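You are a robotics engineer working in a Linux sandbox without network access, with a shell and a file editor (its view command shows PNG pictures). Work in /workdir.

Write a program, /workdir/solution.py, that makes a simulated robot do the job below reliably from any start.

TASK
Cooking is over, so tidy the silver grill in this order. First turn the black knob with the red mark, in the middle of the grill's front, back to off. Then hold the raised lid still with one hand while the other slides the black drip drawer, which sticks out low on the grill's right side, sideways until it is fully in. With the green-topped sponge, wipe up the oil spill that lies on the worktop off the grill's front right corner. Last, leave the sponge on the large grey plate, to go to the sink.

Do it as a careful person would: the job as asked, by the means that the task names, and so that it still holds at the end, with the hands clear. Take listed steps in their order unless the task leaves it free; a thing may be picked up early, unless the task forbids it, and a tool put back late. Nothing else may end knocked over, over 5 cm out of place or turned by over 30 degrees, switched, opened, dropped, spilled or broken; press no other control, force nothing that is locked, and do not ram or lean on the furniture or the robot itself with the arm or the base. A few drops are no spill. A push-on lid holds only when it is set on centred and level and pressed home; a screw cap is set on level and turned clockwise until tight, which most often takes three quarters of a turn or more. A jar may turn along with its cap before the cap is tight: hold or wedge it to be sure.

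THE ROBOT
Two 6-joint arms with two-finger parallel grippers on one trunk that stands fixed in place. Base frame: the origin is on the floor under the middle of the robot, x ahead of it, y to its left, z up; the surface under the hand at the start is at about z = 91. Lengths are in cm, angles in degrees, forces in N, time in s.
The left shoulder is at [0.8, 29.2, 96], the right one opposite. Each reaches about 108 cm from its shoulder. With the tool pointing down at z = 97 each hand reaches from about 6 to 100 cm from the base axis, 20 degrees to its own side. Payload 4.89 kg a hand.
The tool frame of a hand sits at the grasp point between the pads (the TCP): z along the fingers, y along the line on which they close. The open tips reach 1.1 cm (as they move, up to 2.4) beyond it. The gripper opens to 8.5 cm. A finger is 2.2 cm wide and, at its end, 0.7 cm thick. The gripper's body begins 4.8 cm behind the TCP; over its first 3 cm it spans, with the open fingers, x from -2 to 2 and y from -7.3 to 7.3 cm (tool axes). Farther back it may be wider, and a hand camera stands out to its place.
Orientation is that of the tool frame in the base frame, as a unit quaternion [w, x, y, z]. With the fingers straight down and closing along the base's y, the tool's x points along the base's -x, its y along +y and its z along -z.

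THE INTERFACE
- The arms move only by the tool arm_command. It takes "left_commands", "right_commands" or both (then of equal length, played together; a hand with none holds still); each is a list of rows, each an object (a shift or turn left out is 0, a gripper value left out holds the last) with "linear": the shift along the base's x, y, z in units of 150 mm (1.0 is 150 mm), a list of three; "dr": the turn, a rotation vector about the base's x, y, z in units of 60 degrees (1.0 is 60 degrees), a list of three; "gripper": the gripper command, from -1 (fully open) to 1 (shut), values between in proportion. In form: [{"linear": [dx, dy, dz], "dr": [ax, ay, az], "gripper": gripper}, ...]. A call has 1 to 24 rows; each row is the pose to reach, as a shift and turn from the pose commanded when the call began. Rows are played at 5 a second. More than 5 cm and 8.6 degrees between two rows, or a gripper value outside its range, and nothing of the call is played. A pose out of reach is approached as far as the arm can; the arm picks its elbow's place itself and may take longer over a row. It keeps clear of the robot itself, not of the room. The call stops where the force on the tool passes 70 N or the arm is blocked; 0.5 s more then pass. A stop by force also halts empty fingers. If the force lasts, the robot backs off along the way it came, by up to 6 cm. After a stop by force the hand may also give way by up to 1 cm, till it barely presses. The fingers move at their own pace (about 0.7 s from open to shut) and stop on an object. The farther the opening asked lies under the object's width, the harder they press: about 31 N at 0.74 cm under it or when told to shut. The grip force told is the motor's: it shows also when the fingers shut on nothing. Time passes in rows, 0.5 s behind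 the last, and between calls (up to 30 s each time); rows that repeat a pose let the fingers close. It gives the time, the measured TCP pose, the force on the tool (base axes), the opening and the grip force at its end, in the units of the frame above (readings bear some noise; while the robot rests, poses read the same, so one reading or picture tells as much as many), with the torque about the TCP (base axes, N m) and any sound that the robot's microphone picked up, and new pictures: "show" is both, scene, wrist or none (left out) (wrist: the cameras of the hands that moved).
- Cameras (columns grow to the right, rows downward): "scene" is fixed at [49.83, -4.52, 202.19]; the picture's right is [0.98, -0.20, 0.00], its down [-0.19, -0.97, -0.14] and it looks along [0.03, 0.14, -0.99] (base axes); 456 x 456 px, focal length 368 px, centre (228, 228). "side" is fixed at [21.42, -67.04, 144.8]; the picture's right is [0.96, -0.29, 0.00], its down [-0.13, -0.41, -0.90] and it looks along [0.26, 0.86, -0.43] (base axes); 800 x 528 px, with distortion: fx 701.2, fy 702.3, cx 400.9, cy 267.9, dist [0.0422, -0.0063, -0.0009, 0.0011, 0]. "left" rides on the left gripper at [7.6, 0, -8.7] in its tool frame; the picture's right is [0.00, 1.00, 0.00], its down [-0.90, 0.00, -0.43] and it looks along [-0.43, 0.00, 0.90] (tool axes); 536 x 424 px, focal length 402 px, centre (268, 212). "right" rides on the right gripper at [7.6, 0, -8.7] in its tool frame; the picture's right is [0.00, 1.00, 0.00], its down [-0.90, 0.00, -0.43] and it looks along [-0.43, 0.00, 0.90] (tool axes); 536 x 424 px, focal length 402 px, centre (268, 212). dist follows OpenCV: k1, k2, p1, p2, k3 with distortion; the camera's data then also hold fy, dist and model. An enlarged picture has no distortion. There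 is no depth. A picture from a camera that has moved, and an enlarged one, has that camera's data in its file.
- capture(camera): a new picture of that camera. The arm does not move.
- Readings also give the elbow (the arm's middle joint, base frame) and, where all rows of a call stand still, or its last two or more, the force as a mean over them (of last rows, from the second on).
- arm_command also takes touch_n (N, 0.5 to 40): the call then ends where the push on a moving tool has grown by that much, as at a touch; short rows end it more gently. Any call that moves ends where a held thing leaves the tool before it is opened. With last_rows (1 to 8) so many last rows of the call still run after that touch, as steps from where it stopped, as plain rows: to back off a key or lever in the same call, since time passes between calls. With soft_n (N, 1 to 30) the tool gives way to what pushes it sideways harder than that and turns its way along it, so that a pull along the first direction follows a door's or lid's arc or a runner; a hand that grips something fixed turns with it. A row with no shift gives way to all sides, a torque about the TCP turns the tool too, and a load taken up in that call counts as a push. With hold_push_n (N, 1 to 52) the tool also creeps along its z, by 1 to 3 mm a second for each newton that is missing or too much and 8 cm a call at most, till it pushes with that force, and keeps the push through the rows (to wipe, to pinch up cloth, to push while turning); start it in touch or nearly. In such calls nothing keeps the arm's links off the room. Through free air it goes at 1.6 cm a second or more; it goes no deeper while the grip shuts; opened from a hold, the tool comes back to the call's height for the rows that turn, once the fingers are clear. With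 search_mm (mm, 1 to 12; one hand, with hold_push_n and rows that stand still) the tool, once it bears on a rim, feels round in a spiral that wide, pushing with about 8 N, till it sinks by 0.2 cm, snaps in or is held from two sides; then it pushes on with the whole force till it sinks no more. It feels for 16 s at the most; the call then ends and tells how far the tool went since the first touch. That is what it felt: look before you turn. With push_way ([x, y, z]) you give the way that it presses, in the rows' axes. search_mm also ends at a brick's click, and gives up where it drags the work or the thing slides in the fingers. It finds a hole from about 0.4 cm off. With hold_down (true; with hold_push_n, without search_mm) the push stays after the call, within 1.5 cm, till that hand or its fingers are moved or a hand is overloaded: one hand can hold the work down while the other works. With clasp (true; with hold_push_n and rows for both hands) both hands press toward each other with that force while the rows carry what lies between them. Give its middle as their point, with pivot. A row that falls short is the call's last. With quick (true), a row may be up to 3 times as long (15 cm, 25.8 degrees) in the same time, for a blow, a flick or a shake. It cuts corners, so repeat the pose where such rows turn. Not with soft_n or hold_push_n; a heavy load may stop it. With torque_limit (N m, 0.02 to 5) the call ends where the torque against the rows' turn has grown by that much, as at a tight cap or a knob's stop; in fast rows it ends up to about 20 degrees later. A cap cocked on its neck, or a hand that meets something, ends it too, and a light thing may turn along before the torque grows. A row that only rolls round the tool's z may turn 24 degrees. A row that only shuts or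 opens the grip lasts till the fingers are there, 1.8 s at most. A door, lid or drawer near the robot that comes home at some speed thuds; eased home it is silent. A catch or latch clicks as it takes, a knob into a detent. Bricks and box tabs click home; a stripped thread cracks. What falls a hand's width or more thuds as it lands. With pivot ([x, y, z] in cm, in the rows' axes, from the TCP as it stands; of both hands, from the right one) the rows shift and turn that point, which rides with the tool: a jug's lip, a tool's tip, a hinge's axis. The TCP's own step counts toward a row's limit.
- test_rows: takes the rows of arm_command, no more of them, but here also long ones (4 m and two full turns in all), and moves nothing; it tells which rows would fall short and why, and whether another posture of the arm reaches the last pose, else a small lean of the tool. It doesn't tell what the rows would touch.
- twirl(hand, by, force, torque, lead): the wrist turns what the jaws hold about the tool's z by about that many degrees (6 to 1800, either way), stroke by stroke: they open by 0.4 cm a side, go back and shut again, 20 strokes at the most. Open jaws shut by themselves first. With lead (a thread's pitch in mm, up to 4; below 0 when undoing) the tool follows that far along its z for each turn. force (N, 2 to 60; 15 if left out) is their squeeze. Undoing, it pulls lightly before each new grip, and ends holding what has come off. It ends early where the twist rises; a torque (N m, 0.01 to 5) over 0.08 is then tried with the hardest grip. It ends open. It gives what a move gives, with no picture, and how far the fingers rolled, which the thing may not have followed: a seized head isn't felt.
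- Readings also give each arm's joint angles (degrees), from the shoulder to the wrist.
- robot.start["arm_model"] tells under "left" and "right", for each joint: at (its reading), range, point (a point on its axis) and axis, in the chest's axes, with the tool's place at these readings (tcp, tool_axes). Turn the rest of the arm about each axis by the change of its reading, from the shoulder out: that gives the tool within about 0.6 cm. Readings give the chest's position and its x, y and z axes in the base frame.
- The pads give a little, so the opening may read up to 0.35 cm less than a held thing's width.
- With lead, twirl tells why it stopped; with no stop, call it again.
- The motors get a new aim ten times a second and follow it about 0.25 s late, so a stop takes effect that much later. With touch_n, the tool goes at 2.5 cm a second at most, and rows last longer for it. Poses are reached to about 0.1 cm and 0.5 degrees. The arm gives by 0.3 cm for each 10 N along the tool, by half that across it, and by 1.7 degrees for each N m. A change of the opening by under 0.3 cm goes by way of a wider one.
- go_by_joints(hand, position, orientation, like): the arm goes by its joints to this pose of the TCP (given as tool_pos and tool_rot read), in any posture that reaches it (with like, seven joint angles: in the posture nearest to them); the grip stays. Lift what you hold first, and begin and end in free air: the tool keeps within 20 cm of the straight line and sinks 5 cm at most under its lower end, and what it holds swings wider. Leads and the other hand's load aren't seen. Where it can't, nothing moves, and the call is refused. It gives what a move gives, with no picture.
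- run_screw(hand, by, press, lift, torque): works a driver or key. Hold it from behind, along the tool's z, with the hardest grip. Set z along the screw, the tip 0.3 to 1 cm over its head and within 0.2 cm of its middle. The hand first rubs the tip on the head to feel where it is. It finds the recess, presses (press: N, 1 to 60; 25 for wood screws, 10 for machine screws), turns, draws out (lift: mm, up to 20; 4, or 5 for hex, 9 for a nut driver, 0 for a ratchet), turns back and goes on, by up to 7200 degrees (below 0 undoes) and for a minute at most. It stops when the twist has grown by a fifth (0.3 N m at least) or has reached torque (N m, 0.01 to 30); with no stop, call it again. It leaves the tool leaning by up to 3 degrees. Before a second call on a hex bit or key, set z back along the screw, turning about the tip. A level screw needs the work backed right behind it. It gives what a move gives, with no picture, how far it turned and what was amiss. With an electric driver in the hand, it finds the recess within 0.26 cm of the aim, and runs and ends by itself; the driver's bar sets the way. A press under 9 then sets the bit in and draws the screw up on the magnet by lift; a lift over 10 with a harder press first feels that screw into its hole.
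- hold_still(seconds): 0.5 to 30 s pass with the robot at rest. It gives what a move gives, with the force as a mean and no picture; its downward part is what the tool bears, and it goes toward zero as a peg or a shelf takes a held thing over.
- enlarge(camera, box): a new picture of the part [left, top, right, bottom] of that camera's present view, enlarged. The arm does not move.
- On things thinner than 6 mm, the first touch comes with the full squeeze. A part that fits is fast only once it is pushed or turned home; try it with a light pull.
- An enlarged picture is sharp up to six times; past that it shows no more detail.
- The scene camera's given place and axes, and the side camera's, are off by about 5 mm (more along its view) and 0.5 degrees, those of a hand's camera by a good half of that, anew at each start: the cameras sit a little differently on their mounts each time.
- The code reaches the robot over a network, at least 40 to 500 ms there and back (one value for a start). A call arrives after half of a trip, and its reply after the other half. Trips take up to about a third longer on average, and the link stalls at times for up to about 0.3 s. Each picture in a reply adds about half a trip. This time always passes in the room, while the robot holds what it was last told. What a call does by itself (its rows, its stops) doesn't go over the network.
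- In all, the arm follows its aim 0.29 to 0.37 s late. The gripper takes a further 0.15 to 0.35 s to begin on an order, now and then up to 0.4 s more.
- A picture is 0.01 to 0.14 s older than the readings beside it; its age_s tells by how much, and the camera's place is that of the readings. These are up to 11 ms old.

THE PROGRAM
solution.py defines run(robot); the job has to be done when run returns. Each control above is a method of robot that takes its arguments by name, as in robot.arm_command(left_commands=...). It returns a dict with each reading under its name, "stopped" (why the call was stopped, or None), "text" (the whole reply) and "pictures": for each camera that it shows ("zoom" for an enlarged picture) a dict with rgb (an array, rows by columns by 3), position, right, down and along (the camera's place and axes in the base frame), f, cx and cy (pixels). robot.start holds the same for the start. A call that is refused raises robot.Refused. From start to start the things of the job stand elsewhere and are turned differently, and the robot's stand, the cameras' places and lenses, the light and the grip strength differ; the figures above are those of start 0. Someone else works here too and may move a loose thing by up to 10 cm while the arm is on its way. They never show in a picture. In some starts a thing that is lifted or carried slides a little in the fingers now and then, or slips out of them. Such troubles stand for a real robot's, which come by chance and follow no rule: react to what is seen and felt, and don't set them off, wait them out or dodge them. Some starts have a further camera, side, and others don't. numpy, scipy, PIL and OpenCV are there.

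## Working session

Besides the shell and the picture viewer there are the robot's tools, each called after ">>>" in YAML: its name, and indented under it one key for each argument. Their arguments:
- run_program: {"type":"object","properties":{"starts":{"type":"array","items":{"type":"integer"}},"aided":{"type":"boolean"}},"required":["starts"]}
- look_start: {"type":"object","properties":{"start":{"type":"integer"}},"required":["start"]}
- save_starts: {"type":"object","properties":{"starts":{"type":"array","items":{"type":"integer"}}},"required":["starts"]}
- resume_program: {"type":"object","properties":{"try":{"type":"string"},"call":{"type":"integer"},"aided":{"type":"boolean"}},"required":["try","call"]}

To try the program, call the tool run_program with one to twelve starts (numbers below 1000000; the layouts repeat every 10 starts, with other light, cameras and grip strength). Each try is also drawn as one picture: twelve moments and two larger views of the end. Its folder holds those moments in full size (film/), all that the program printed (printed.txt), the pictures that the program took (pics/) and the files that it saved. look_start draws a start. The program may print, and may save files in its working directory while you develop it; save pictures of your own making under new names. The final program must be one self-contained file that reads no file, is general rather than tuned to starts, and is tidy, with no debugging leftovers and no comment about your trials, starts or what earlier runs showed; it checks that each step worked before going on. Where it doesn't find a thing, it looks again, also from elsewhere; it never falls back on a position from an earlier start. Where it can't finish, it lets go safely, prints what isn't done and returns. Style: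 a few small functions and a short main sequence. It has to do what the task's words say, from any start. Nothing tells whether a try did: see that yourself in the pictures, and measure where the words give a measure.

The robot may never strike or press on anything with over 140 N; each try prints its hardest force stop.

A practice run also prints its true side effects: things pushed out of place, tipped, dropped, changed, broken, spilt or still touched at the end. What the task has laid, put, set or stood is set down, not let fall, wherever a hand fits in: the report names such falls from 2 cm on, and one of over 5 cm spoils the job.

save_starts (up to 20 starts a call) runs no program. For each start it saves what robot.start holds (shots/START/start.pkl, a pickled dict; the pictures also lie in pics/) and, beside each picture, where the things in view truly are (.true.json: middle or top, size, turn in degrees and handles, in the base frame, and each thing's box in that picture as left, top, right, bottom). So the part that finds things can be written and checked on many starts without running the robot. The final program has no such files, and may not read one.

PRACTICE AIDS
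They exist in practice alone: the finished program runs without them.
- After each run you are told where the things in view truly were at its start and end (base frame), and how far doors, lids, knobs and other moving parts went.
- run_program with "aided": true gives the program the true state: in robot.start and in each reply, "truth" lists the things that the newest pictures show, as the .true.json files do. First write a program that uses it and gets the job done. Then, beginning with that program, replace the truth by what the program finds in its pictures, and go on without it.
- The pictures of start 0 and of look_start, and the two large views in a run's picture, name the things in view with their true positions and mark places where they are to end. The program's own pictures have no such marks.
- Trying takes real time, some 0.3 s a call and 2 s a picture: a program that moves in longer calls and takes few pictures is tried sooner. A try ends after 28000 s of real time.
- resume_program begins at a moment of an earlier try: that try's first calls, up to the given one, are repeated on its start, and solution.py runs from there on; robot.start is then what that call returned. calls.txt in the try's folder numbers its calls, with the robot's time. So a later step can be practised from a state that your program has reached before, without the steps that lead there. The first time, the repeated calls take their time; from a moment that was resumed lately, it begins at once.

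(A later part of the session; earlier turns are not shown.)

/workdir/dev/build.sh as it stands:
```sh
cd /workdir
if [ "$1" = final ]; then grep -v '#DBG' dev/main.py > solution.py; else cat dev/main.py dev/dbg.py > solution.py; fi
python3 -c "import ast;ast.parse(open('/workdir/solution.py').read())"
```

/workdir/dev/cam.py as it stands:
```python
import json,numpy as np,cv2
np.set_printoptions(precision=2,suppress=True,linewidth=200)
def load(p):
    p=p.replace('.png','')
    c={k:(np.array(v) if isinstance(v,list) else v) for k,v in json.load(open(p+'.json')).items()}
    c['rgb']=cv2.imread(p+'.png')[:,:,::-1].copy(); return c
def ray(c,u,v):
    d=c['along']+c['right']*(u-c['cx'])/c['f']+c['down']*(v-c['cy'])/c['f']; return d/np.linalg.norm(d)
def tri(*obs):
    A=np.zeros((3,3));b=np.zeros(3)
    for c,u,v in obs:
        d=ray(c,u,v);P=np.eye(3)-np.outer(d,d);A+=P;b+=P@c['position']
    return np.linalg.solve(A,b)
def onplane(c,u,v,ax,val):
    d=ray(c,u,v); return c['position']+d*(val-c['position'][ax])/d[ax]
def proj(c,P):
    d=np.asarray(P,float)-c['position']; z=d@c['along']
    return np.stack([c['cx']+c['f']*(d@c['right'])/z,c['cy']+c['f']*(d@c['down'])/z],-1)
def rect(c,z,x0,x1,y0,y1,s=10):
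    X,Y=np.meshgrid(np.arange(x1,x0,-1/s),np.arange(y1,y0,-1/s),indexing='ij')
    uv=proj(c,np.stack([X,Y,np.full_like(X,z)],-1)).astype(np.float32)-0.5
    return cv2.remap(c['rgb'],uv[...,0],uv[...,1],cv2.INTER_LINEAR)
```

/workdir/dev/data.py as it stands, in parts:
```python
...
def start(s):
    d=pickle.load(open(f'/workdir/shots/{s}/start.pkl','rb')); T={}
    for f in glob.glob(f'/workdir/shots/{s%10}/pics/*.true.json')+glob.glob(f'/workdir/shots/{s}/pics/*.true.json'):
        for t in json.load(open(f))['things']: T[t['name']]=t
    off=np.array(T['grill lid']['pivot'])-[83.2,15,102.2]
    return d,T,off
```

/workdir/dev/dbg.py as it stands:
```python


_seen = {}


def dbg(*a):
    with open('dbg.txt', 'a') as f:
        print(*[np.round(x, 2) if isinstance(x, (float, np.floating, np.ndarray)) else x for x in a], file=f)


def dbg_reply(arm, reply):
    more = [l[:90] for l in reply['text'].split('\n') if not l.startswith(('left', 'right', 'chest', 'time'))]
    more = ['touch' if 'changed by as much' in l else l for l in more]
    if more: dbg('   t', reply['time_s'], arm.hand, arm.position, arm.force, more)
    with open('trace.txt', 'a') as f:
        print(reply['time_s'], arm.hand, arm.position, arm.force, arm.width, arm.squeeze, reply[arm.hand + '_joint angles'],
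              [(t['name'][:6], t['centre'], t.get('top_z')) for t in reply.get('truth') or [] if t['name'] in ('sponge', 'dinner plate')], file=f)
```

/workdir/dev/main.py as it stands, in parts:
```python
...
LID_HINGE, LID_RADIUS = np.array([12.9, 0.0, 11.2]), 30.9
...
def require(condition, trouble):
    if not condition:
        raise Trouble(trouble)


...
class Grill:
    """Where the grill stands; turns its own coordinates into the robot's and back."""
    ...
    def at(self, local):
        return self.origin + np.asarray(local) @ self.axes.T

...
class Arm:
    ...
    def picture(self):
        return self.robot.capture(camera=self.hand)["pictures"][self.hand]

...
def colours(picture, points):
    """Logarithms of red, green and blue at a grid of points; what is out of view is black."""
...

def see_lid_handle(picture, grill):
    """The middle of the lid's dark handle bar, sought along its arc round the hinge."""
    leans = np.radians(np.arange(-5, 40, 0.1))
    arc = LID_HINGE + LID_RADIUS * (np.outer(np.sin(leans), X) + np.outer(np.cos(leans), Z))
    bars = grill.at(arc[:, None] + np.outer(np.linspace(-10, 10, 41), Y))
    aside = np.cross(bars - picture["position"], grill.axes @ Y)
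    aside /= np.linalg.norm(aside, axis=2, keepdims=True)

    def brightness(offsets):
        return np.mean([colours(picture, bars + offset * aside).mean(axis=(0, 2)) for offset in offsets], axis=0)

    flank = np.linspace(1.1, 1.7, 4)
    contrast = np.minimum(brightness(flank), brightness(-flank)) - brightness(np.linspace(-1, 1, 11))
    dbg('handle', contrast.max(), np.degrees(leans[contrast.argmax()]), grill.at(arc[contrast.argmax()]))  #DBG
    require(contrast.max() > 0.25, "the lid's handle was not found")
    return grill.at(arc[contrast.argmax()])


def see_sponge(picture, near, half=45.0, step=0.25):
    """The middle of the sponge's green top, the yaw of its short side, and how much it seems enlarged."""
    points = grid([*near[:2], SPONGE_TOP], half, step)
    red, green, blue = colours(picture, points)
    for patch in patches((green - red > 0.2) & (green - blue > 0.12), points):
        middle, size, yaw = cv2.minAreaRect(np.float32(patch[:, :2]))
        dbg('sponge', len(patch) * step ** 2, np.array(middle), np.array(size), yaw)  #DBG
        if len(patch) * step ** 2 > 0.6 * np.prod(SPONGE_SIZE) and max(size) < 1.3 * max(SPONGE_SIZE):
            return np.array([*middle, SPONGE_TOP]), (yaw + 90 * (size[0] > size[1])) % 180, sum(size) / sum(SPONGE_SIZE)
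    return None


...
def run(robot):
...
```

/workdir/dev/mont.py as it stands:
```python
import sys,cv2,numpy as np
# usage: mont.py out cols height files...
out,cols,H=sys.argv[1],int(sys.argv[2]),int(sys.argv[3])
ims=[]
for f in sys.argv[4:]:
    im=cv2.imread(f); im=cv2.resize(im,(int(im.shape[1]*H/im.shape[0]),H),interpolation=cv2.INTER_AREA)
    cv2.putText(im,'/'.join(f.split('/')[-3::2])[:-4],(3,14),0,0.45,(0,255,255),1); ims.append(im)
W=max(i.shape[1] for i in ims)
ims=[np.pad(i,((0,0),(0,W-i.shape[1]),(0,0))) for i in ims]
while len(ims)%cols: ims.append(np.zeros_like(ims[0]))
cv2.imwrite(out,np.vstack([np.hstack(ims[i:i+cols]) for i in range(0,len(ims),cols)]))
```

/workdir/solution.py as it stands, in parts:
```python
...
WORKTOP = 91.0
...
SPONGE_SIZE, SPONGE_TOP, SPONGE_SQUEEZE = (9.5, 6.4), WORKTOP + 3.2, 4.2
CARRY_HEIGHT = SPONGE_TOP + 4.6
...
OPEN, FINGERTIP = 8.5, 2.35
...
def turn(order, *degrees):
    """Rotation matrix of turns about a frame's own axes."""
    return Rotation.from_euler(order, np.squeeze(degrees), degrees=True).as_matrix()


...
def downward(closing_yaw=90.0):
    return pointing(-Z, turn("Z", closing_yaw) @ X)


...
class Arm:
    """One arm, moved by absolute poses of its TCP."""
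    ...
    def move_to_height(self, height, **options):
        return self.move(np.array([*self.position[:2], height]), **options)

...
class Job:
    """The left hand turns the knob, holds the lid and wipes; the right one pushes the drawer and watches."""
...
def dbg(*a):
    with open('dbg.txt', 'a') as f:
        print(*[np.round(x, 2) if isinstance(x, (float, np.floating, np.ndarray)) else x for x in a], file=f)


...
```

```bash
cd /workdir && cat > dev/hpics.py <<'E'
import sys,glob,json; sys.path.insert(0,'/workdir/dev'); sys.path.insert(0,'/workdir')
import cam, cv2, numpy as np
OFF={3:(5,5),5:(15,15),7:(10,10),8:(5,10)}
def pics(pattern,local,hand='left'):
    for r in sorted(glob.glob('/workdir/runs/'+pattern)):
        s=int(r.split('start')[1]); mid=np.array([70.3,15])+OFF.get(s%10,(0,0))
        for f in sorted(glob.glob(r+f'/pics/*_{hand}.json')):
            p=np.array(json.load(open(f))['position'])
            if np.linalg.norm(p-[*mid,91]-local)<2.5: yield s,mid,f[:-5]+'.png'
E
python3 - <<'E'
import sys; sys.path.insert(0,'dev')
from hpics import *
import subprocess
fs=[f for s,m,f in pics('014_*',[-20,0,30]) if s in (29,11,26)]
print(fs)
subprocess.run(['python3','dev/mont.py','pics/a.png','2','600']+fs)
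E
```

```text
['/workdir/runs/014_start11/pics/066_left.png', '/workdir/runs/014_start26/pics/065_left.png', '/workdir/runs/014_start29/pics/090_left.png', '/workdir/runs/014_start29/pics/117_left.png']
```

View /workdir/pics/a.png

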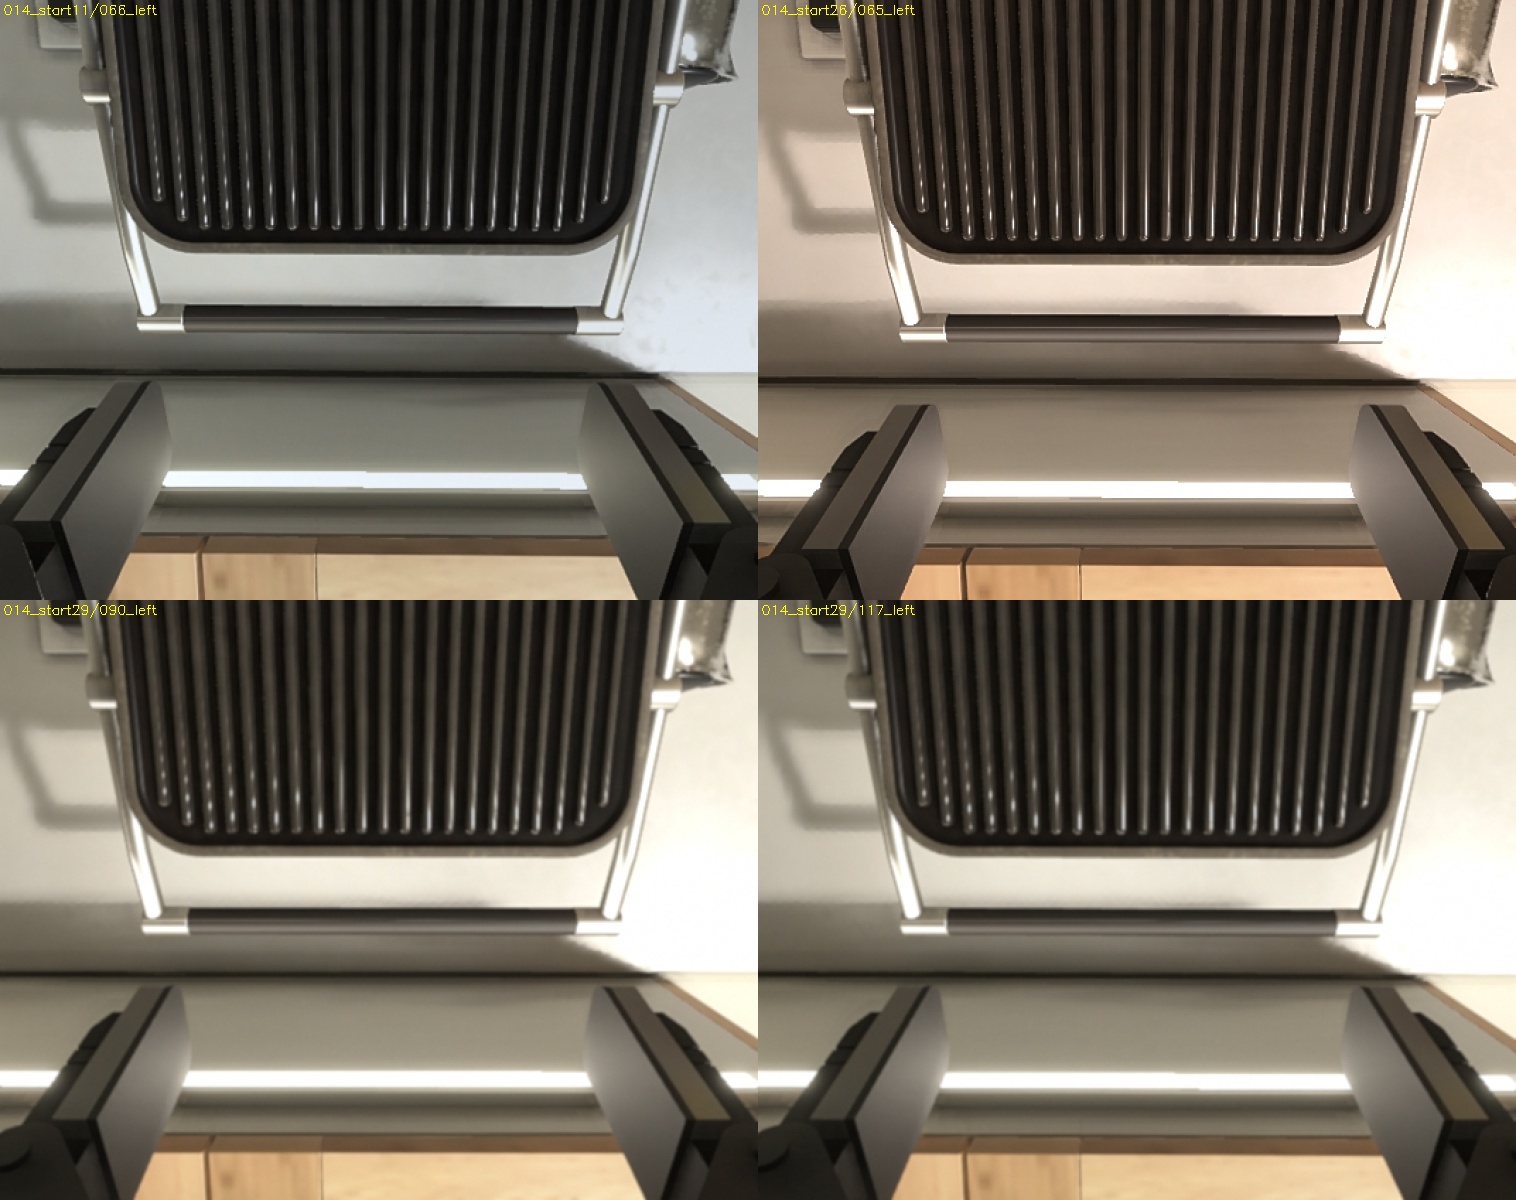

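```bash
cd /workdir && python3 - <<'E'
s=open('dev/main.py').read()
a=s.index('def see_lid_handle('); b=s.index('def see_sponge(')
s=s[:a]+'''def see_lid_handle(picture, grill):
    """The middle of the lid's handle, a dark bar between bright ends, sought along its arc round the hinge."""
    leans = np.radians(np.arange(-5, 40, 0.1))
    arc = LID_HINGE + LID_RADIUS * (np.outer(np.sin(leans), X) + np.outer(np.cos(leans), Z))
    aside = np.cross(grill.at(arc[:, None]) - picture["position"], grill.axes @ Y)
    aside /= np.linalg.norm(aside, axis=2, keepdims=True)

    def brightness(along, offsets):
        bars = grill.at(arc[:, None] + np.outer(along, Y))
        return np.mean([colours(picture, bars + offset * aside).mean(axis=(0, 2)) for offset in offsets], axis=0)

    grip, end = np.linspace(-10, 10, 41), np.linspace(16, 18, 9)
    core, flank = np.linspace(-1, 1, 11), np.linspace(1.1, 1.7, 4)
    around = [brightness(*part) for side in (1, -1) for part in ((grip, side * flank), (side * end, core))]
    contrast = np.min(around, axis=0) - brightness(grip, core)
    dbg('handle', contrast.max(), contrast[abs(leans - leans[contrast.argmax()]) > 0.08].max(), np.degrees(leans[contrast.argmax()]), grill.at(arc[contrast.argmax()]))  #DBG
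    require(contrast.max() > 0.2, "the lid's handle was not found")
    return grill.at(arc[contrast.argmax()])


'''+s[b:]
open('dev/main.py','w').write(s)
E
sh dev/build.sh; python3 - <<'E'
import sys; sys.path.insert(0,'dev')
from hpics import *
import solution as S
S.dbg=lambda *a:print(*[np.round(x,2) for x in a[1:]])
for s,m,f in pics('01[24]_*',[-20,0,30]):
    print(s,end=' '); S.see_lid_handle(cam.load(f),S.Grill(m,0))
E
```

```text
3 0.47 -0.01 19.0 [ 98.26  20.   131.42]
5 0.42 0.04 19.6 [108.57  30.   131.31]
6 0.44 0.04 20.2 [ 93.87  15.   131.2 ]
8 0.49 -0.0 20.9 [ 99.22  25.   131.07]
8 0.49 -0.02 20.9 [ 99.22  25.   131.07]
10 0.46 0.04 18.9 [ 93.21  15.   131.43]
11 0.5 0.13 20.9 [ 94.22  15.   131.07]
20 0.41 -0.01 20.4 [ 93.97  15.   131.16]
21 0.5 0.06 20.3 [ 93.92  15.   131.18]
22 0.43 0.01 20.2 [ 93.87  15.   131.2 ]
23 0.45 -0.04 20.9 [ 99.22  20.   131.07]
24 0.48 0.03 20.6 [ 94.07  15.   131.12]
25 0.46 0.0 19.2 [108.36  30.   131.38]
26 0.48 0.02 19.1 [ 93.31  15.   131.4 ]
27 0.42 -0.0 19.2 [103.36  25.   131.38]
28 0.39 -0.01 18.9 [ 98.21  25.   131.43]
29 0.39 -0.02 20.3 [ 93.92  15.   131.18]
29 0.4 -0.01 20.2 [ 93.87  15.   131.2 ]
```

```bash
cd /workdir && python3 - <<'E'
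import glob,re,numpy as np
np.set_printoptions(precision=1,suppress=True)
for r in sorted(glob.glob('runs/014_*')):
    print(r, end=' ')
    W=[]
    for l in open(r+'/trace.txt'):
        m=re.match(r'([\d.]+) (\w+) \[(.*?)\] \[(.*?)\] (\S+) (\S+) (\[.*?\]) (.*)',l)
        t,h,p,f,w,sq,j,tr=m.groups()
        if h=='left' and float(sq)>1.5 and float(w)>2.8: W.append((float(w),float(sq)))
    W=np.array(W); print(W.min(0),W.max(0), sum('sponge' in l for l in open(r+'/trace.txt')))
E
grep -h '^sponge' runs/014_start2[0-3]/dbg.txt; tail -45 runs/014_start21/trace.txt | cut -c1-200
```

```text
runs/014_start10 [4.3 5.3] [4.4 8.4] 103
runs/014_start11 [4.2 4.9] [4.3 8.2] 92
runs/014_start20 [4.3 4.8] [4.4 8.5] 103
runs/014_start21 [4.4 5.3] [4.5 8.8] 93
runs/014_start22 [4.4 5. ] [4.5 7.8] 91
runs/014_start23 [4.3 5. ] [4.4 8.1] 91
runs/014_start24 [4.2 5.3] [4.4 8.8] 92
runs/014_start25 [4.3 5.5] [4.5 8.9] 91
runs/014_start26 [4.3 5.4] [4.4 8.2] 92
runs/014_start27 [4.1 5.3] [4.1 9. ] 91
runs/014_start28 [4.3 5.5] [4.4 8.6] 102
runs/014_start29 [4.4 4.5] [4.5 8.1] 116
sponge 54.19 [42.84  5.8 ] [5.99 9.24] 6.01
sponge 56.29 [42.97  6.49] [6.22 9.18] 5.36
sponge 56.06 [43.02  6.6 ] [6.18 9.16] 5.19
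sponge 54.44 [42.18 -0.62] [6.07 9.1 ] 5.71
sponge 56.5 [4.23e+01 4.00e-02] [6.22 9.21] 4.64
sponge 56.18 [42.33  0.15] [6.19 9.19] 4.86
sponge 57.0 [36.67 29.95] [9.5 6. ] 90.0
sponge 57.62 [33.97  1.58] [6.33 9.19] 49.76
sponge 57.19 [33.96  1.52] [6.3  9.19] 49.76
sponge 60.11 [33.97  1.66] [6.43 9.47] 49.51
sponge 61.44 [33.95  1.63] [6.48 9.62] 49.64
sponge 61.0 [36.38 32.38] [9.75 6.25] 90.0
sponge 57.19 [34.49  1.96] [6.17 9.36] 29.36
sponge 57.44 [34.48  1.89] [6.19 9.4 ] 29.05
sponge 56.71 [34.32  2.27] [6.23 9.23] 29.74
sponge 56.38 [34.3   2.35] [6.21 9.2 ] 29.48
sponge 61.88 [36.72 31.88] [9.75 6.25] 90.0
sponge 60.25 [44.86  5.95] [9.38 6.51] 29.98
sponge 60.06 [44.83  5.98] [9.41 6.52] 30.47
sponge 57.62 [44.83  5.53] [9.25 6.32] 29.9
sponge 57.66 [44.83  5.5 ] [9.27 6.3 ] 29.74
sponge 64.31 [38.75 52.83] [10.    6.25] 90.0
171.3 right [ 53.71 -28.47 130.27] [-0.6  0.2  0.1] 8.53 0.1 [-7.2, 12.6, 0.0, 49.8, 43.0, 75.6, -15.2] [('sponge', [34.2, 1.5, 92.6], 94.2), ('dinner', [37.0, 31.0, 92.2], None)]
173.5 right [ 41.23 -22.95 133.05] [0.3 0.  0.6] 8.53 0.2 [-14.7, 1.3, 0.0, 65.7, 19.7, 54.8, -42.7] [('sponge', [34.2, 1.5, 92.6], 94.2), ('dinner', [37.0, 31.0, 92.2], None)]
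175.3 right [ 42.35 -24.85 132.09] [-0.9  0.7  0.3] 8.53 0.0 [-13.9, -2.6, 0.0, 67.2, 33.5, 60.4, -34.8] [('sponge', [34.2, 1.5, 92.6], 94.2), ('dinner', [37.0, 31.0, 92.2], None)]
177.9 right [ 40.05 -34.12 137.97] [-0.1 -0.3 -0.6] 8.53 0.0 [-9.6, -11.2, 0.0, 62.5, 51.2, 89.9, -9.7] [('sponge', [34.2, 1.5, 92.6], 94.2), ('dinner', [37.0, 31.0, 92.2], None)]
180.4 left [ 33.94   1.4  114.16] [0.2 0.3 0.4] 8.51 0.1 [39.8, -2.3, 0.0, 92.4, 90.0, 90.2, -0.4] [('sponge', [34.2, 1.5, 92.6], 94.2), ('dinner', [37.0, 31.0, 92.2], None)]
182.2 left [ 33.86   1.92 102.29] [-0.6 -0.2  0.6] 8.51 0.1 [39.4, -0.6, 0.0, 108.5, 108.2, 90.2, -1.3] [('sponge', [34.2, 1.5, 92.6], 94.2), ('dinner', [37.0, 31.0, 92.2], None)]
186.8 left [34.08  1.48 94.18] [1.3 0.4 0.2] 8.51 0.0 [39.5, 5.0, 0.0, 115.6, 120.6, 89.9, -0.8] [('sponge', [34.2, 1.5, 92.6], 94.2), ('dinner', [37.0, 31.0, 92.2], None)]
190.1 right [ 39.91 -34.03 137.98] [-0.8 -0.2  1.1] 8.53 0.0 [-9.5, -11.3, 0.0, 62.6, 51.1, 89.9, -9.6] [('sponge', [34.2, 1.4, 92.6], 94.2), ('dinner', [37.0, 31.0, 92.2], None)]
191.4 left [33.96  1.44 98.7 ] [ 1.4  0.6 -0.6] 4.39 5.8 [39.6, 1.9, 0.0, 111.5, 113.4, 89.9, -0.7] [('sponge', [34.1, 1.4, 96.4], 98.3), ('dinner', [37.0, 31.0, 92.2], None)]
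192.7 left [34.06  1.56 98.69] [ 0.9 -0.1 -0.5] 4.39 5.5 [39.4, 1.9, 0.0, 111.5, 113.4, 89.9, -0.9] [('sponge', [34.1, 1.5, 96.4], 98.3), ('dinner', [37.0, 31.0, 92.2], None)]
195.4 left [ 45.39 -16.29  98.75] [ 0.5  0.2 -0.4] 4.39 5.7 [44.9, 29.9, 0.0, 74.6, 104.3, 89.9, -45.1] [('sponge', [45.4, -16.4, 96.4], 98.3), ('dinner', [37.0, 31.0, 92.2], None)]
196.8 left [ 49.81 -16.23  98.63] [0.  0.  0.3] 4.39 5.8 [42.5, 33.4, 0.0, 69.4, 102.9, 90.3, -47.4] [('sponge', [49.8, -16.3, 96.3], 98.2), ('dinner', [37.0, 31.0, 92.2], None)]
200.9 left [ 49.86 -16.26  94.76] [0.6 0.  1.3] 4.47 7.2 [42.6, 34.9, 0.0, 72.8, 107.9, 90.3, -47.4] [('sponge', [49.9, -16.4, 92.7], 94.3), ('dinner', [37.0, 31.0, 92.2], None)]
203.9 left [ 65.16 -16.23  94.2 ] [-3.  -0.1  4.7] 4.48 7.4 [35.3, 50.8, 0.0, 45.7, 96.6, 90.2, -54.6] [('sponge', [65.0, -16.3, 92.6], 94.2), ('dinner', [37.0, 31.0, 92.2], None)]
206.9 left [ 49.97 -16.2   94.1 ] [3.  0.1 6.4] 4.48 7.3 [42.5, 35.0, 0.0, 73.7, 109.2, 90.5, -47.4] [('sponge', [50.2, -16.3, 92.6], 94.3), ('dinner', [37.0, 31.0, 92.2], None)]
208.3 left [ 49.53 -18.45  94.05] [0.3 4.3 6.8] 4.48 8.2 [44.1, 37.4, 0.0, 69.8, 107.3, 90.5, -45.8] [('sponge', [49.6, -18.3, 92.6], 94.3), ('dinner', [37.0, 31.0, 92.2], None)]
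211.3 left [ 64.95 -18.77  94.02] [-3.6  0.1  7.2] 4.48 7.4 [36.8, 54.3, 0.0, 39.6, 93.9, 90.1, -53.2] [('sponge', [64.7, -18.9, 92.6], 94.3), ('dinner', [37.0, 31.0, 92.2], None)]
214.3 left [ 50.02 -18.55  94.03] [4.2 1.3 7. ] 4.48 8.8 [43.9, 37.7, 0.0, 69.3, 107.5, 90.5, -46.0] [('sponge', [50.3, -18.7, 92.6], 94.3), ('dinner', [37.0, 31.0, 92.2], None)]
215.7 left [ 49.56 -20.86  94.04] [0.7 3.4 7.5] 4.48 8.0 [45.4, 40.2, 0.0, 65.0, 105.4, 90.5, -44.5] [('sponge', [49.7, -20.7, 92.6], 94.4), ('dinner', [37.0, 31.0, 92.2], None)]
218.7 left [ 65.04 -21.18  94.09] [-2.6 -1.2  6.6] 4.48 7.6 [38.1, 58.4, 0.0, 31.5, 90.1, 90.1, -51.9] [('sponge', [64.8, -21.3, 92.6], 94.3), ('dinner', [37.0, 31.0, 92.2], None)]
221.9 left [ 49.92 -20.97  94.02] [3.7 0.3 7. ] 4.48 8.3 [45.2, 40.5, 0.0, 64.6, 105.6, 90.5, -44.6] [('sponge', [50.2, -21.1, 92.6], 94.3), ('dinner', [37.0, 31.0, 92.2], None)]
223.1 left [ 49.67 -20.95  94.04] [3.1 0.4 6.2] 4.48 8.2 [45.4, 40.3, 0.0, 64.9, 105.7, 90.5, -44.5] [('sponge', [49.9, -21.1, 92.6], 94.3), ('dinner', [37.0, 31.0, 92.2], None)]
226.1 left [ 64.91 -21.04  94.03] [-3.7  0.1  6.5] 4.48 7.4 [38.0, 58.0, 0.0, 32.5, 90.5, 90.1, -51.9] [('sponge', [64.7, -21.2, 92.6], 94.3), ('dinner', [37.0, 31.0, 92.2], None)]
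229.1 left [ 49.99 -20.95  94.04] [4.  0.5 7. ] 4.48 8.1 [45.2, 40.5, 0.0, 64.5, 105.5, 90.5, -44.7] [('sponge', [50.2, -21.1, 92.6], 94.3), ('dinner', [37.0, 31.0, 92.2], None)]
230.5 left [ 49.52 -18.8   94.05] [ 1.1 -3.8  6. ] 4.48 7.1 [44.1, 37.6, 0.0, 69.5, 107.5, 90.2, -45.8] [('sponge', [49.6, -19.1, 92.6], 94.4), ('dinner', [37.0, 31.0, 92.2], None)]
233.5 left [ 65.02 -18.48  94.01] [-4.5  0.   7.9] 4.48 7.8 [36.6, 53.9, 0.0, 40.3, 94.2, 90.1, -53.3] [('sponge', [64.8, -18.6, 92.6], 94.3), ('dinner', [37.0, 31.0, 92.2], None)]
236.5 left [ 50.04 -18.53  93.99] [4.  0.3 6.5] 4.48 7.7 [43.8, 37.7, 0.0, 69.3, 107.6, 90.5, -46.0] [('sponge', [50.3, -18.7, 92.6], 94.3), ('dinner', [37.0, 31.0, 92.2], None)]
237.9 left [ 49.55 -16.32  94.03] [ 1.7 -3.4  6.6] 4.48 7.7 [42.7, 34.8, 0.0, 74.1, 109.4, 90.2, -47.2] [('sponge', [49.6, -16.7, 92.6], 94.4), ('dinner', [37.0, 31.0, 92.2], None)]
240.8 left [ 65.02 -16.11  94.  ] [-4.3 -0.5  6.5] 4.48 7.9 [35.3, 50.6, 0.0, 46.4, 97.1, 90.1, -54.7] [('sponge', [64.8, -16.3, 92.6], 94.3), ('dinner', [37.0, 31.0, 92.2], None)]
243.9 left [ 49.99 -16.2   94.03] [3.8 0.2 6.4] 4.48 7.9 [42.5, 35.1, 0.0, 73.7, 109.3, 90.5, -47.4] [('sponge', [50.2, -16.3, 92.6], 94.3), ('dinner', [37.0, 31.0, 92.2], None)]
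245.2 left [ 49.8  -15.96  98.46] [ 0.6 -0.3 -0.1] 4.4 5.7 [42.4, 33.1, 0.0, 70.1, 103.4, 90.3, -47.5] [('sponge', [49.8, -16.1, 96.2], 98.0), ('dinner', [37.0, 31.0, 92.2], None)]
246.7 left [ 45.51 -16.41  98.78] [0.1 0.8 0.3] 4.4 5.5 [45.1, 30.0, 0.0, 74.5, 104.7, 90.3, -44.8] [('sponge', [45.5, -16.5, 96.5], 98.3), ('dinner', [37.0, 31.0, 92.2], None)]
249.3 left [45.4   1.38 98.91] [-0.2  0.  -0.6] 4.4 5.6 [32.3, 11.6, 0.0, 100.2, 112.0, 90.3, -57.6] [('sponge', [45.5, 1.3, 96.6], 98.5), ('dinner', [37.0, 31.0, 92.2], None)]
250.5 left [45.56  1.29 98.81] [-0.5 -0.3 -0.2] 4.4 5.4 [32.3, 11.9, 0.0, 100.0, 112.1, 90.3, -57.6] [('sponge', [45.6, 1.2, 96.5], 98.4), ('dinner', [37.0, 31.0, 92.2], None)]
252.5 right [ 54.23 -29.14 129.87] [-0.1  0.2  0.7] 8.53 0.0 [-6.4, 13.4, 0.0, 48.9, 43.7, 78.7, -13.0] [('sponge', [45.5, 1.1, 96.5], 98.3), ('dinner', [37.0, 31.0, 92.2], None)]
253.9 left [45.53  1.27 98.76] [-1.  -0.1  0. ] 4.4 5.7 [32.3, 11.9, 0.0, 100.1, 112.1, 90.3, -57.6] [('sponge', [45.5, 1.1, 96.5], 98.3), ('dinner', [37.0, 31.0, 92.2], None)]
255.1 left [45.53  1.27 98.76] [ 0.3 -0.1  0.7] 4.4 5.3 [32.3, 11.9, 0.0, 100.1, 112.1, 90.3, -57.6] [('sponge', [45.5, 1.1, 96.5], 98.3), ('dinner', [37.0, 31.0, 92.2], None)]
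258.7 left [36.59 31.47 98.9 ] [-0.2  0.7 -0.6] 4.4 5.9 [-5.4, -25.3, 0.0, 132.2, 107.2, 90.1, -95.3] [('sponge', [36.6, 31.3, 96.6], 98.5), ('dinner', [37.0, 31.0, 92.2], None)]
259.9 left [36.78 31.61 98.79] [-0.3  1.7 -0.4] 4.4 5.3 [-5.6, -25.0, 0.0, 132.2, 107.5, 90.1, -95.5] [('sponge', [36.8, 31.5, 96.5], 98.3), ('dinner', [37.0, 31.0, 92.2], None)]
262.1 right [ 41.32 -23.34 133.12] [-0.2  0.3  0.2] 8.53 0.0 [-15.3, 1.3, 0.0, 65.6, 19.4, 55.0, -42.9] [('sponge', [36.8, 31.5, 96.5], 98.3), ('dinner', [37.0, 31.0, 92.2], None)]
265.9 left [36.83 31.7  95.38] [-0.5  0.5  0.9] 4.43 6.7 [-5.8, -22.7, 0.0, 136.3, 113.9, 90.1, -95.7] [('sponge', [36.9, 31.6, 93.3], 95.0), ('dinner', [37.0, 31.0, 92.2], None)]
270.2 left [ 36.77  31.58 109.02] [-0.1  0.4  0.1] 8.51 0.2 [-5.5, -27.7, 0.0, 118.4, 91.1, 90.1, -95.5] [('sponge', [36.8, 31.6, 93.2], 94.8), ('dinner', [37.0, 31.0, 92.2], None)]
273.8 left [ 36.03  20.09 133.94] [0.5 0.4 0. ] 8.51 0.0 [15.0, -11.9, 0.0, 70.4, 58.6, 90.0, 15.0] [('sponge', [36.8, 31.6, 93.2], 94.8), ('dinner', [37.0, 31.0, 92.2], None)]
275.4 right [ 42.43 -24.81 132.12] [ 0.2 -0.1 -0.3] 8.53 0.1 [-13.7, -2.5, 0.0, 67.0, 33.8, 60.5, -34.1] [('sponge', [36.8, 31.6, 93.2], 94.8), ('dinner', [37.0, 31.0, 92.2], None)]
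277.3 right [ 41.03 -23.24 133.06] [-0.4  0.5 -0.2] 8.53 0.0 [-15.0, 1.2, 0.0, 65.7, 19.3, 55.3, -43.2] [('sponge', [36.8, 31.6, 93.2], 94.8), ('dinner', [37.0, 31.0, 92.2], None)]
```

```bash
cd /workdir && cat > dev/resid.py <<'E'
import sys; sys.path.insert(0,'/workdir/dev')
from hpics import *
import solution as S
cols=[]
for r in sorted(glob.glob('/workdir/runs/'+sys.argv[1])):
    s=int(r.split('start')[1]); off=np.array(OFF.get(s%10,(0,0))); sp=np.array([*(np.array([57.6,-18.8])+off),91])
    C=[]
    for f in sorted(glob.glob(r+'/pics/*_right.json'))[1:]:
        c=cam.load(f[:-5]); uv=cam.proj(c,sp)
        if np.hypot(uv[0]-268,uv[1]-212)<50: C.append(c)
    ims=[]
    for c in (C[0],C[-1]):
        im=cam.rect(c,91,sp[0]-15,sp[0]+15,sp[1]-12,sp[1]+12,10).astype(np.float32)
        L=np.log(cv2.GaussianBlur(im,(0,0),1.5)+10); t=L[...,1]-L[...,2]; t-=np.median(t)
        ims+=[im.astype(np.uint8)]
    ims.append(np.repeat(np.clip(128-t*1500,0,255).astype(np.uint8)[...,None],3,2))
    im=np.vstack(ims[1:] if len(sys.argv)>2 else ims).copy(); cv2.putText(im,str(s),(4,16),0,.6,(255,0,0),2); cols.append(im)
while len(cols)%6: cols.append(cols[0]*0)
cv2.imwrite('/workdir/pics/a.png',np.vstack([np.hstack(cols[i:i+6]) for i in range(0,len(cols),6)])[:,:,::-1])
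E
python3 dev/resid.py '014_*'
```

```text
(no output)
```

View /workdir/pics/a.png

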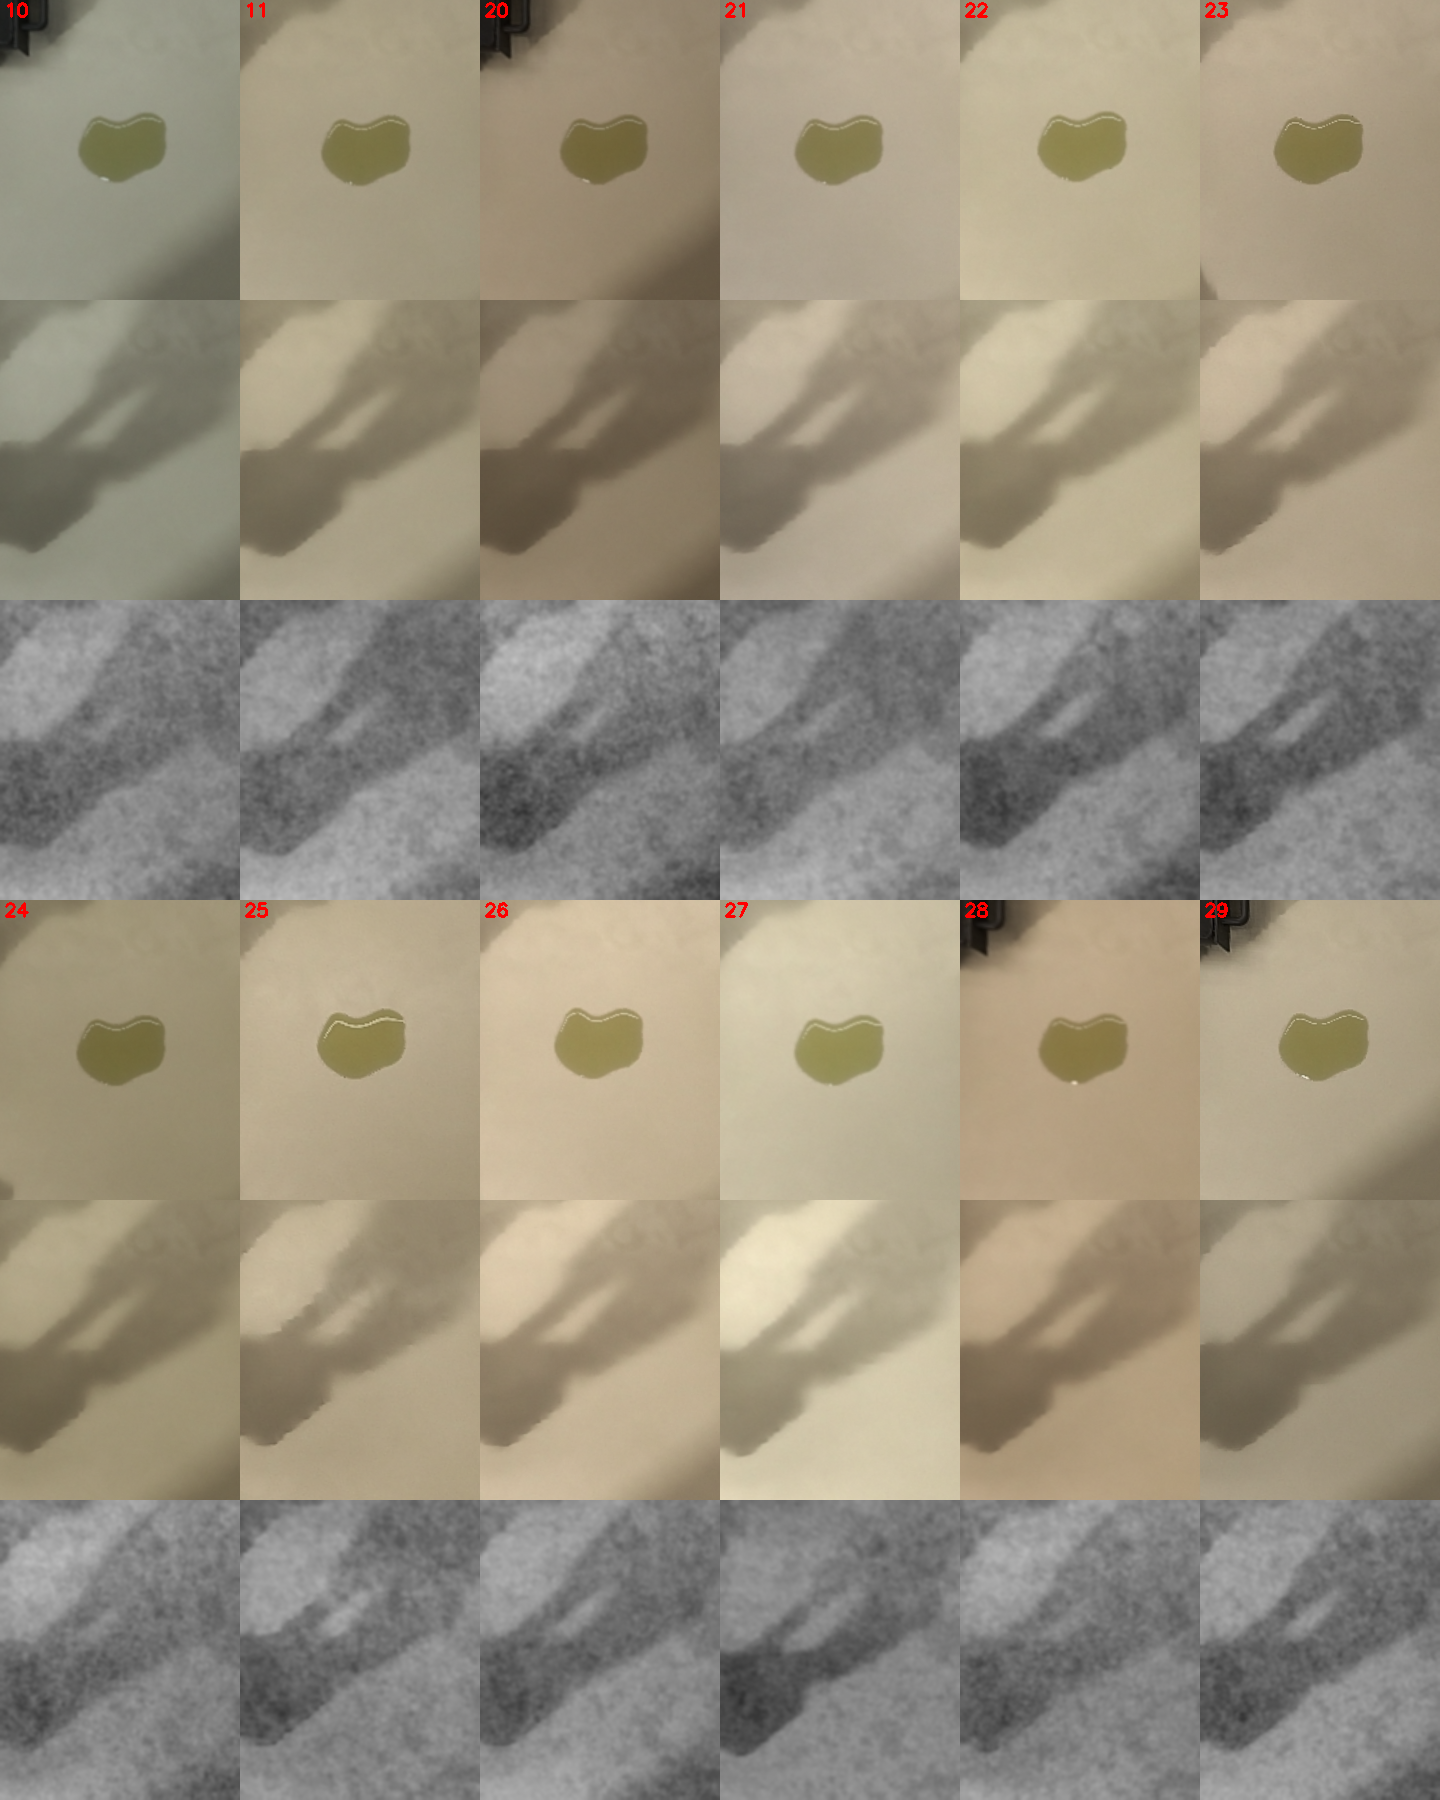

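View /workdir/runs/014_start25/film.png

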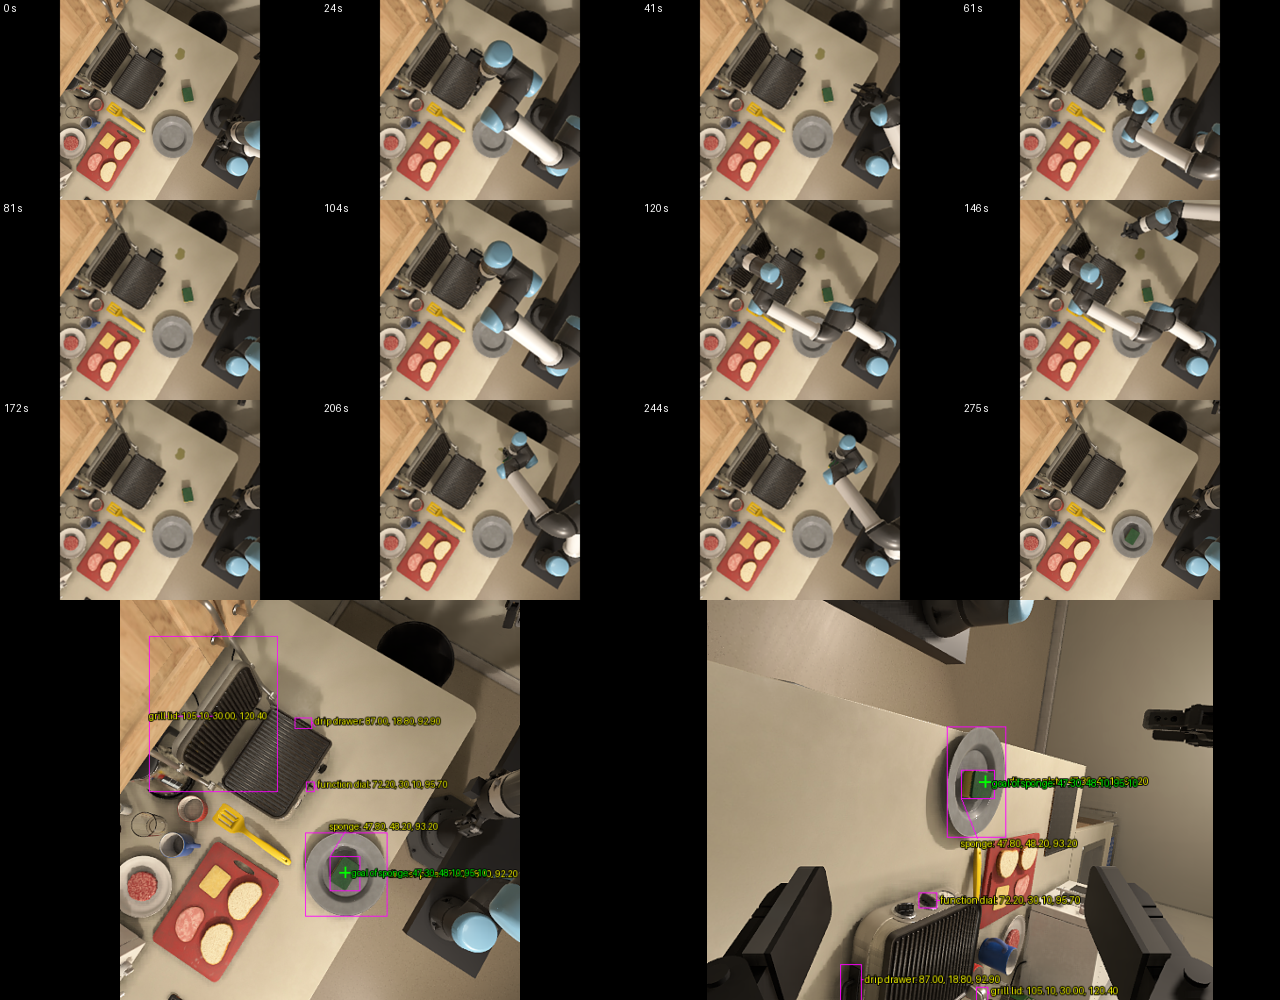

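```bash
cd /workdir && cat > dev/faults.py <<'E'


_SP = [(43.0, 6.4), (34.2, 1.5), (34.4, 2.2), (45.0, 5.7), (39.4, 2.4), (53.5, 18.9), (36.7, 1.8), (47.1, 12.6), (51.6, 18.0), (45.2, 8.3)]
_run, _carry, _move = run, carry_sponge, Arm.move
F = {}


def _drop(arm):
    arm.grip(OPEN); arm.move_to_height(WORKTOP + 13); arm.grip(SPONGE_SQUEEZE); arm.picture()
    dbg('FAULT dropped', arm.position); print('FAULT dropped at', arm.position.round(1))


def carry_sponge(arm, grill, target, axes=None):
    kind, val = F.get('f', (None, 0))
    if kind == 'rim' and np.linalg.norm(target[:2] - F['plate'][:2]) < 4:
        F.pop('f')
        way = (arm.position - F['plate']) * [1, 1, 0]; way /= np.linalg.norm(way)
        _carry(arm, grill, F['plate'] + val[0] * way, turn('Z', val[1]) @ arm.axes); _drop(arm)
    if kind == 'lift':
        F.pop('f'); arm.move_to_height(CARRY_HEIGHT); _drop(arm)
    if kind == 'at':
        F.pop('f'); _carry(arm, grill, grill.at([*val[:2], 0]), downward(val[2])); _drop(arm)
    return _carry(arm, grill, target, axes)


def _mv(self, position, axes=None, step=4.0, **o):
    kind, val = F.get('f', (None, 0))
    if kind == 'off' and o.get('touch_n') and self.hand == 'left' and self.width > 8 and position[2] < 96:
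        F.pop('f'); position = position + axes @ val; print('FAULT offset', val); dbg('FAULT offset')
    if kind == 'wipe' and 'hold_push_n' in o:
        F.pop('f'); _move(self, self.position + val * (position - self.position), axes, step, **o); _drop(self)
        return False
    return _move(self, position, axes, step, **o)


Arm.move = _mv


def run(robot):
    T = {t['name']: np.array(t['centre']) for t in robot.start['truth']}
    lay = int(np.argmin(np.linalg.norm(np.array(_SP) - T['sponge'][:2], axis=1)))
    F['plate'] = T['dinner plate']
    F['f'] = SCEN[lay]
    print(lay, F['f'])
    Job.turn_knob_off = lambda self: None
    _run(robot)
E
sh dev/build.sh; cat dev/faults.py >> solution.py; cat >> solution.py <<'E'
SCEN=[('rim',(12,0)),('rim',(15,0)),('rim',(8,0)),('rim',(13.8,-80)),('wipe',1.0),('wipe',0.4),('off',(1,3,0)),('off',(4,0,0)),('off',(9,0,0)),('off',(0,0,-1.1))]
E
```

```text
(no output)
```

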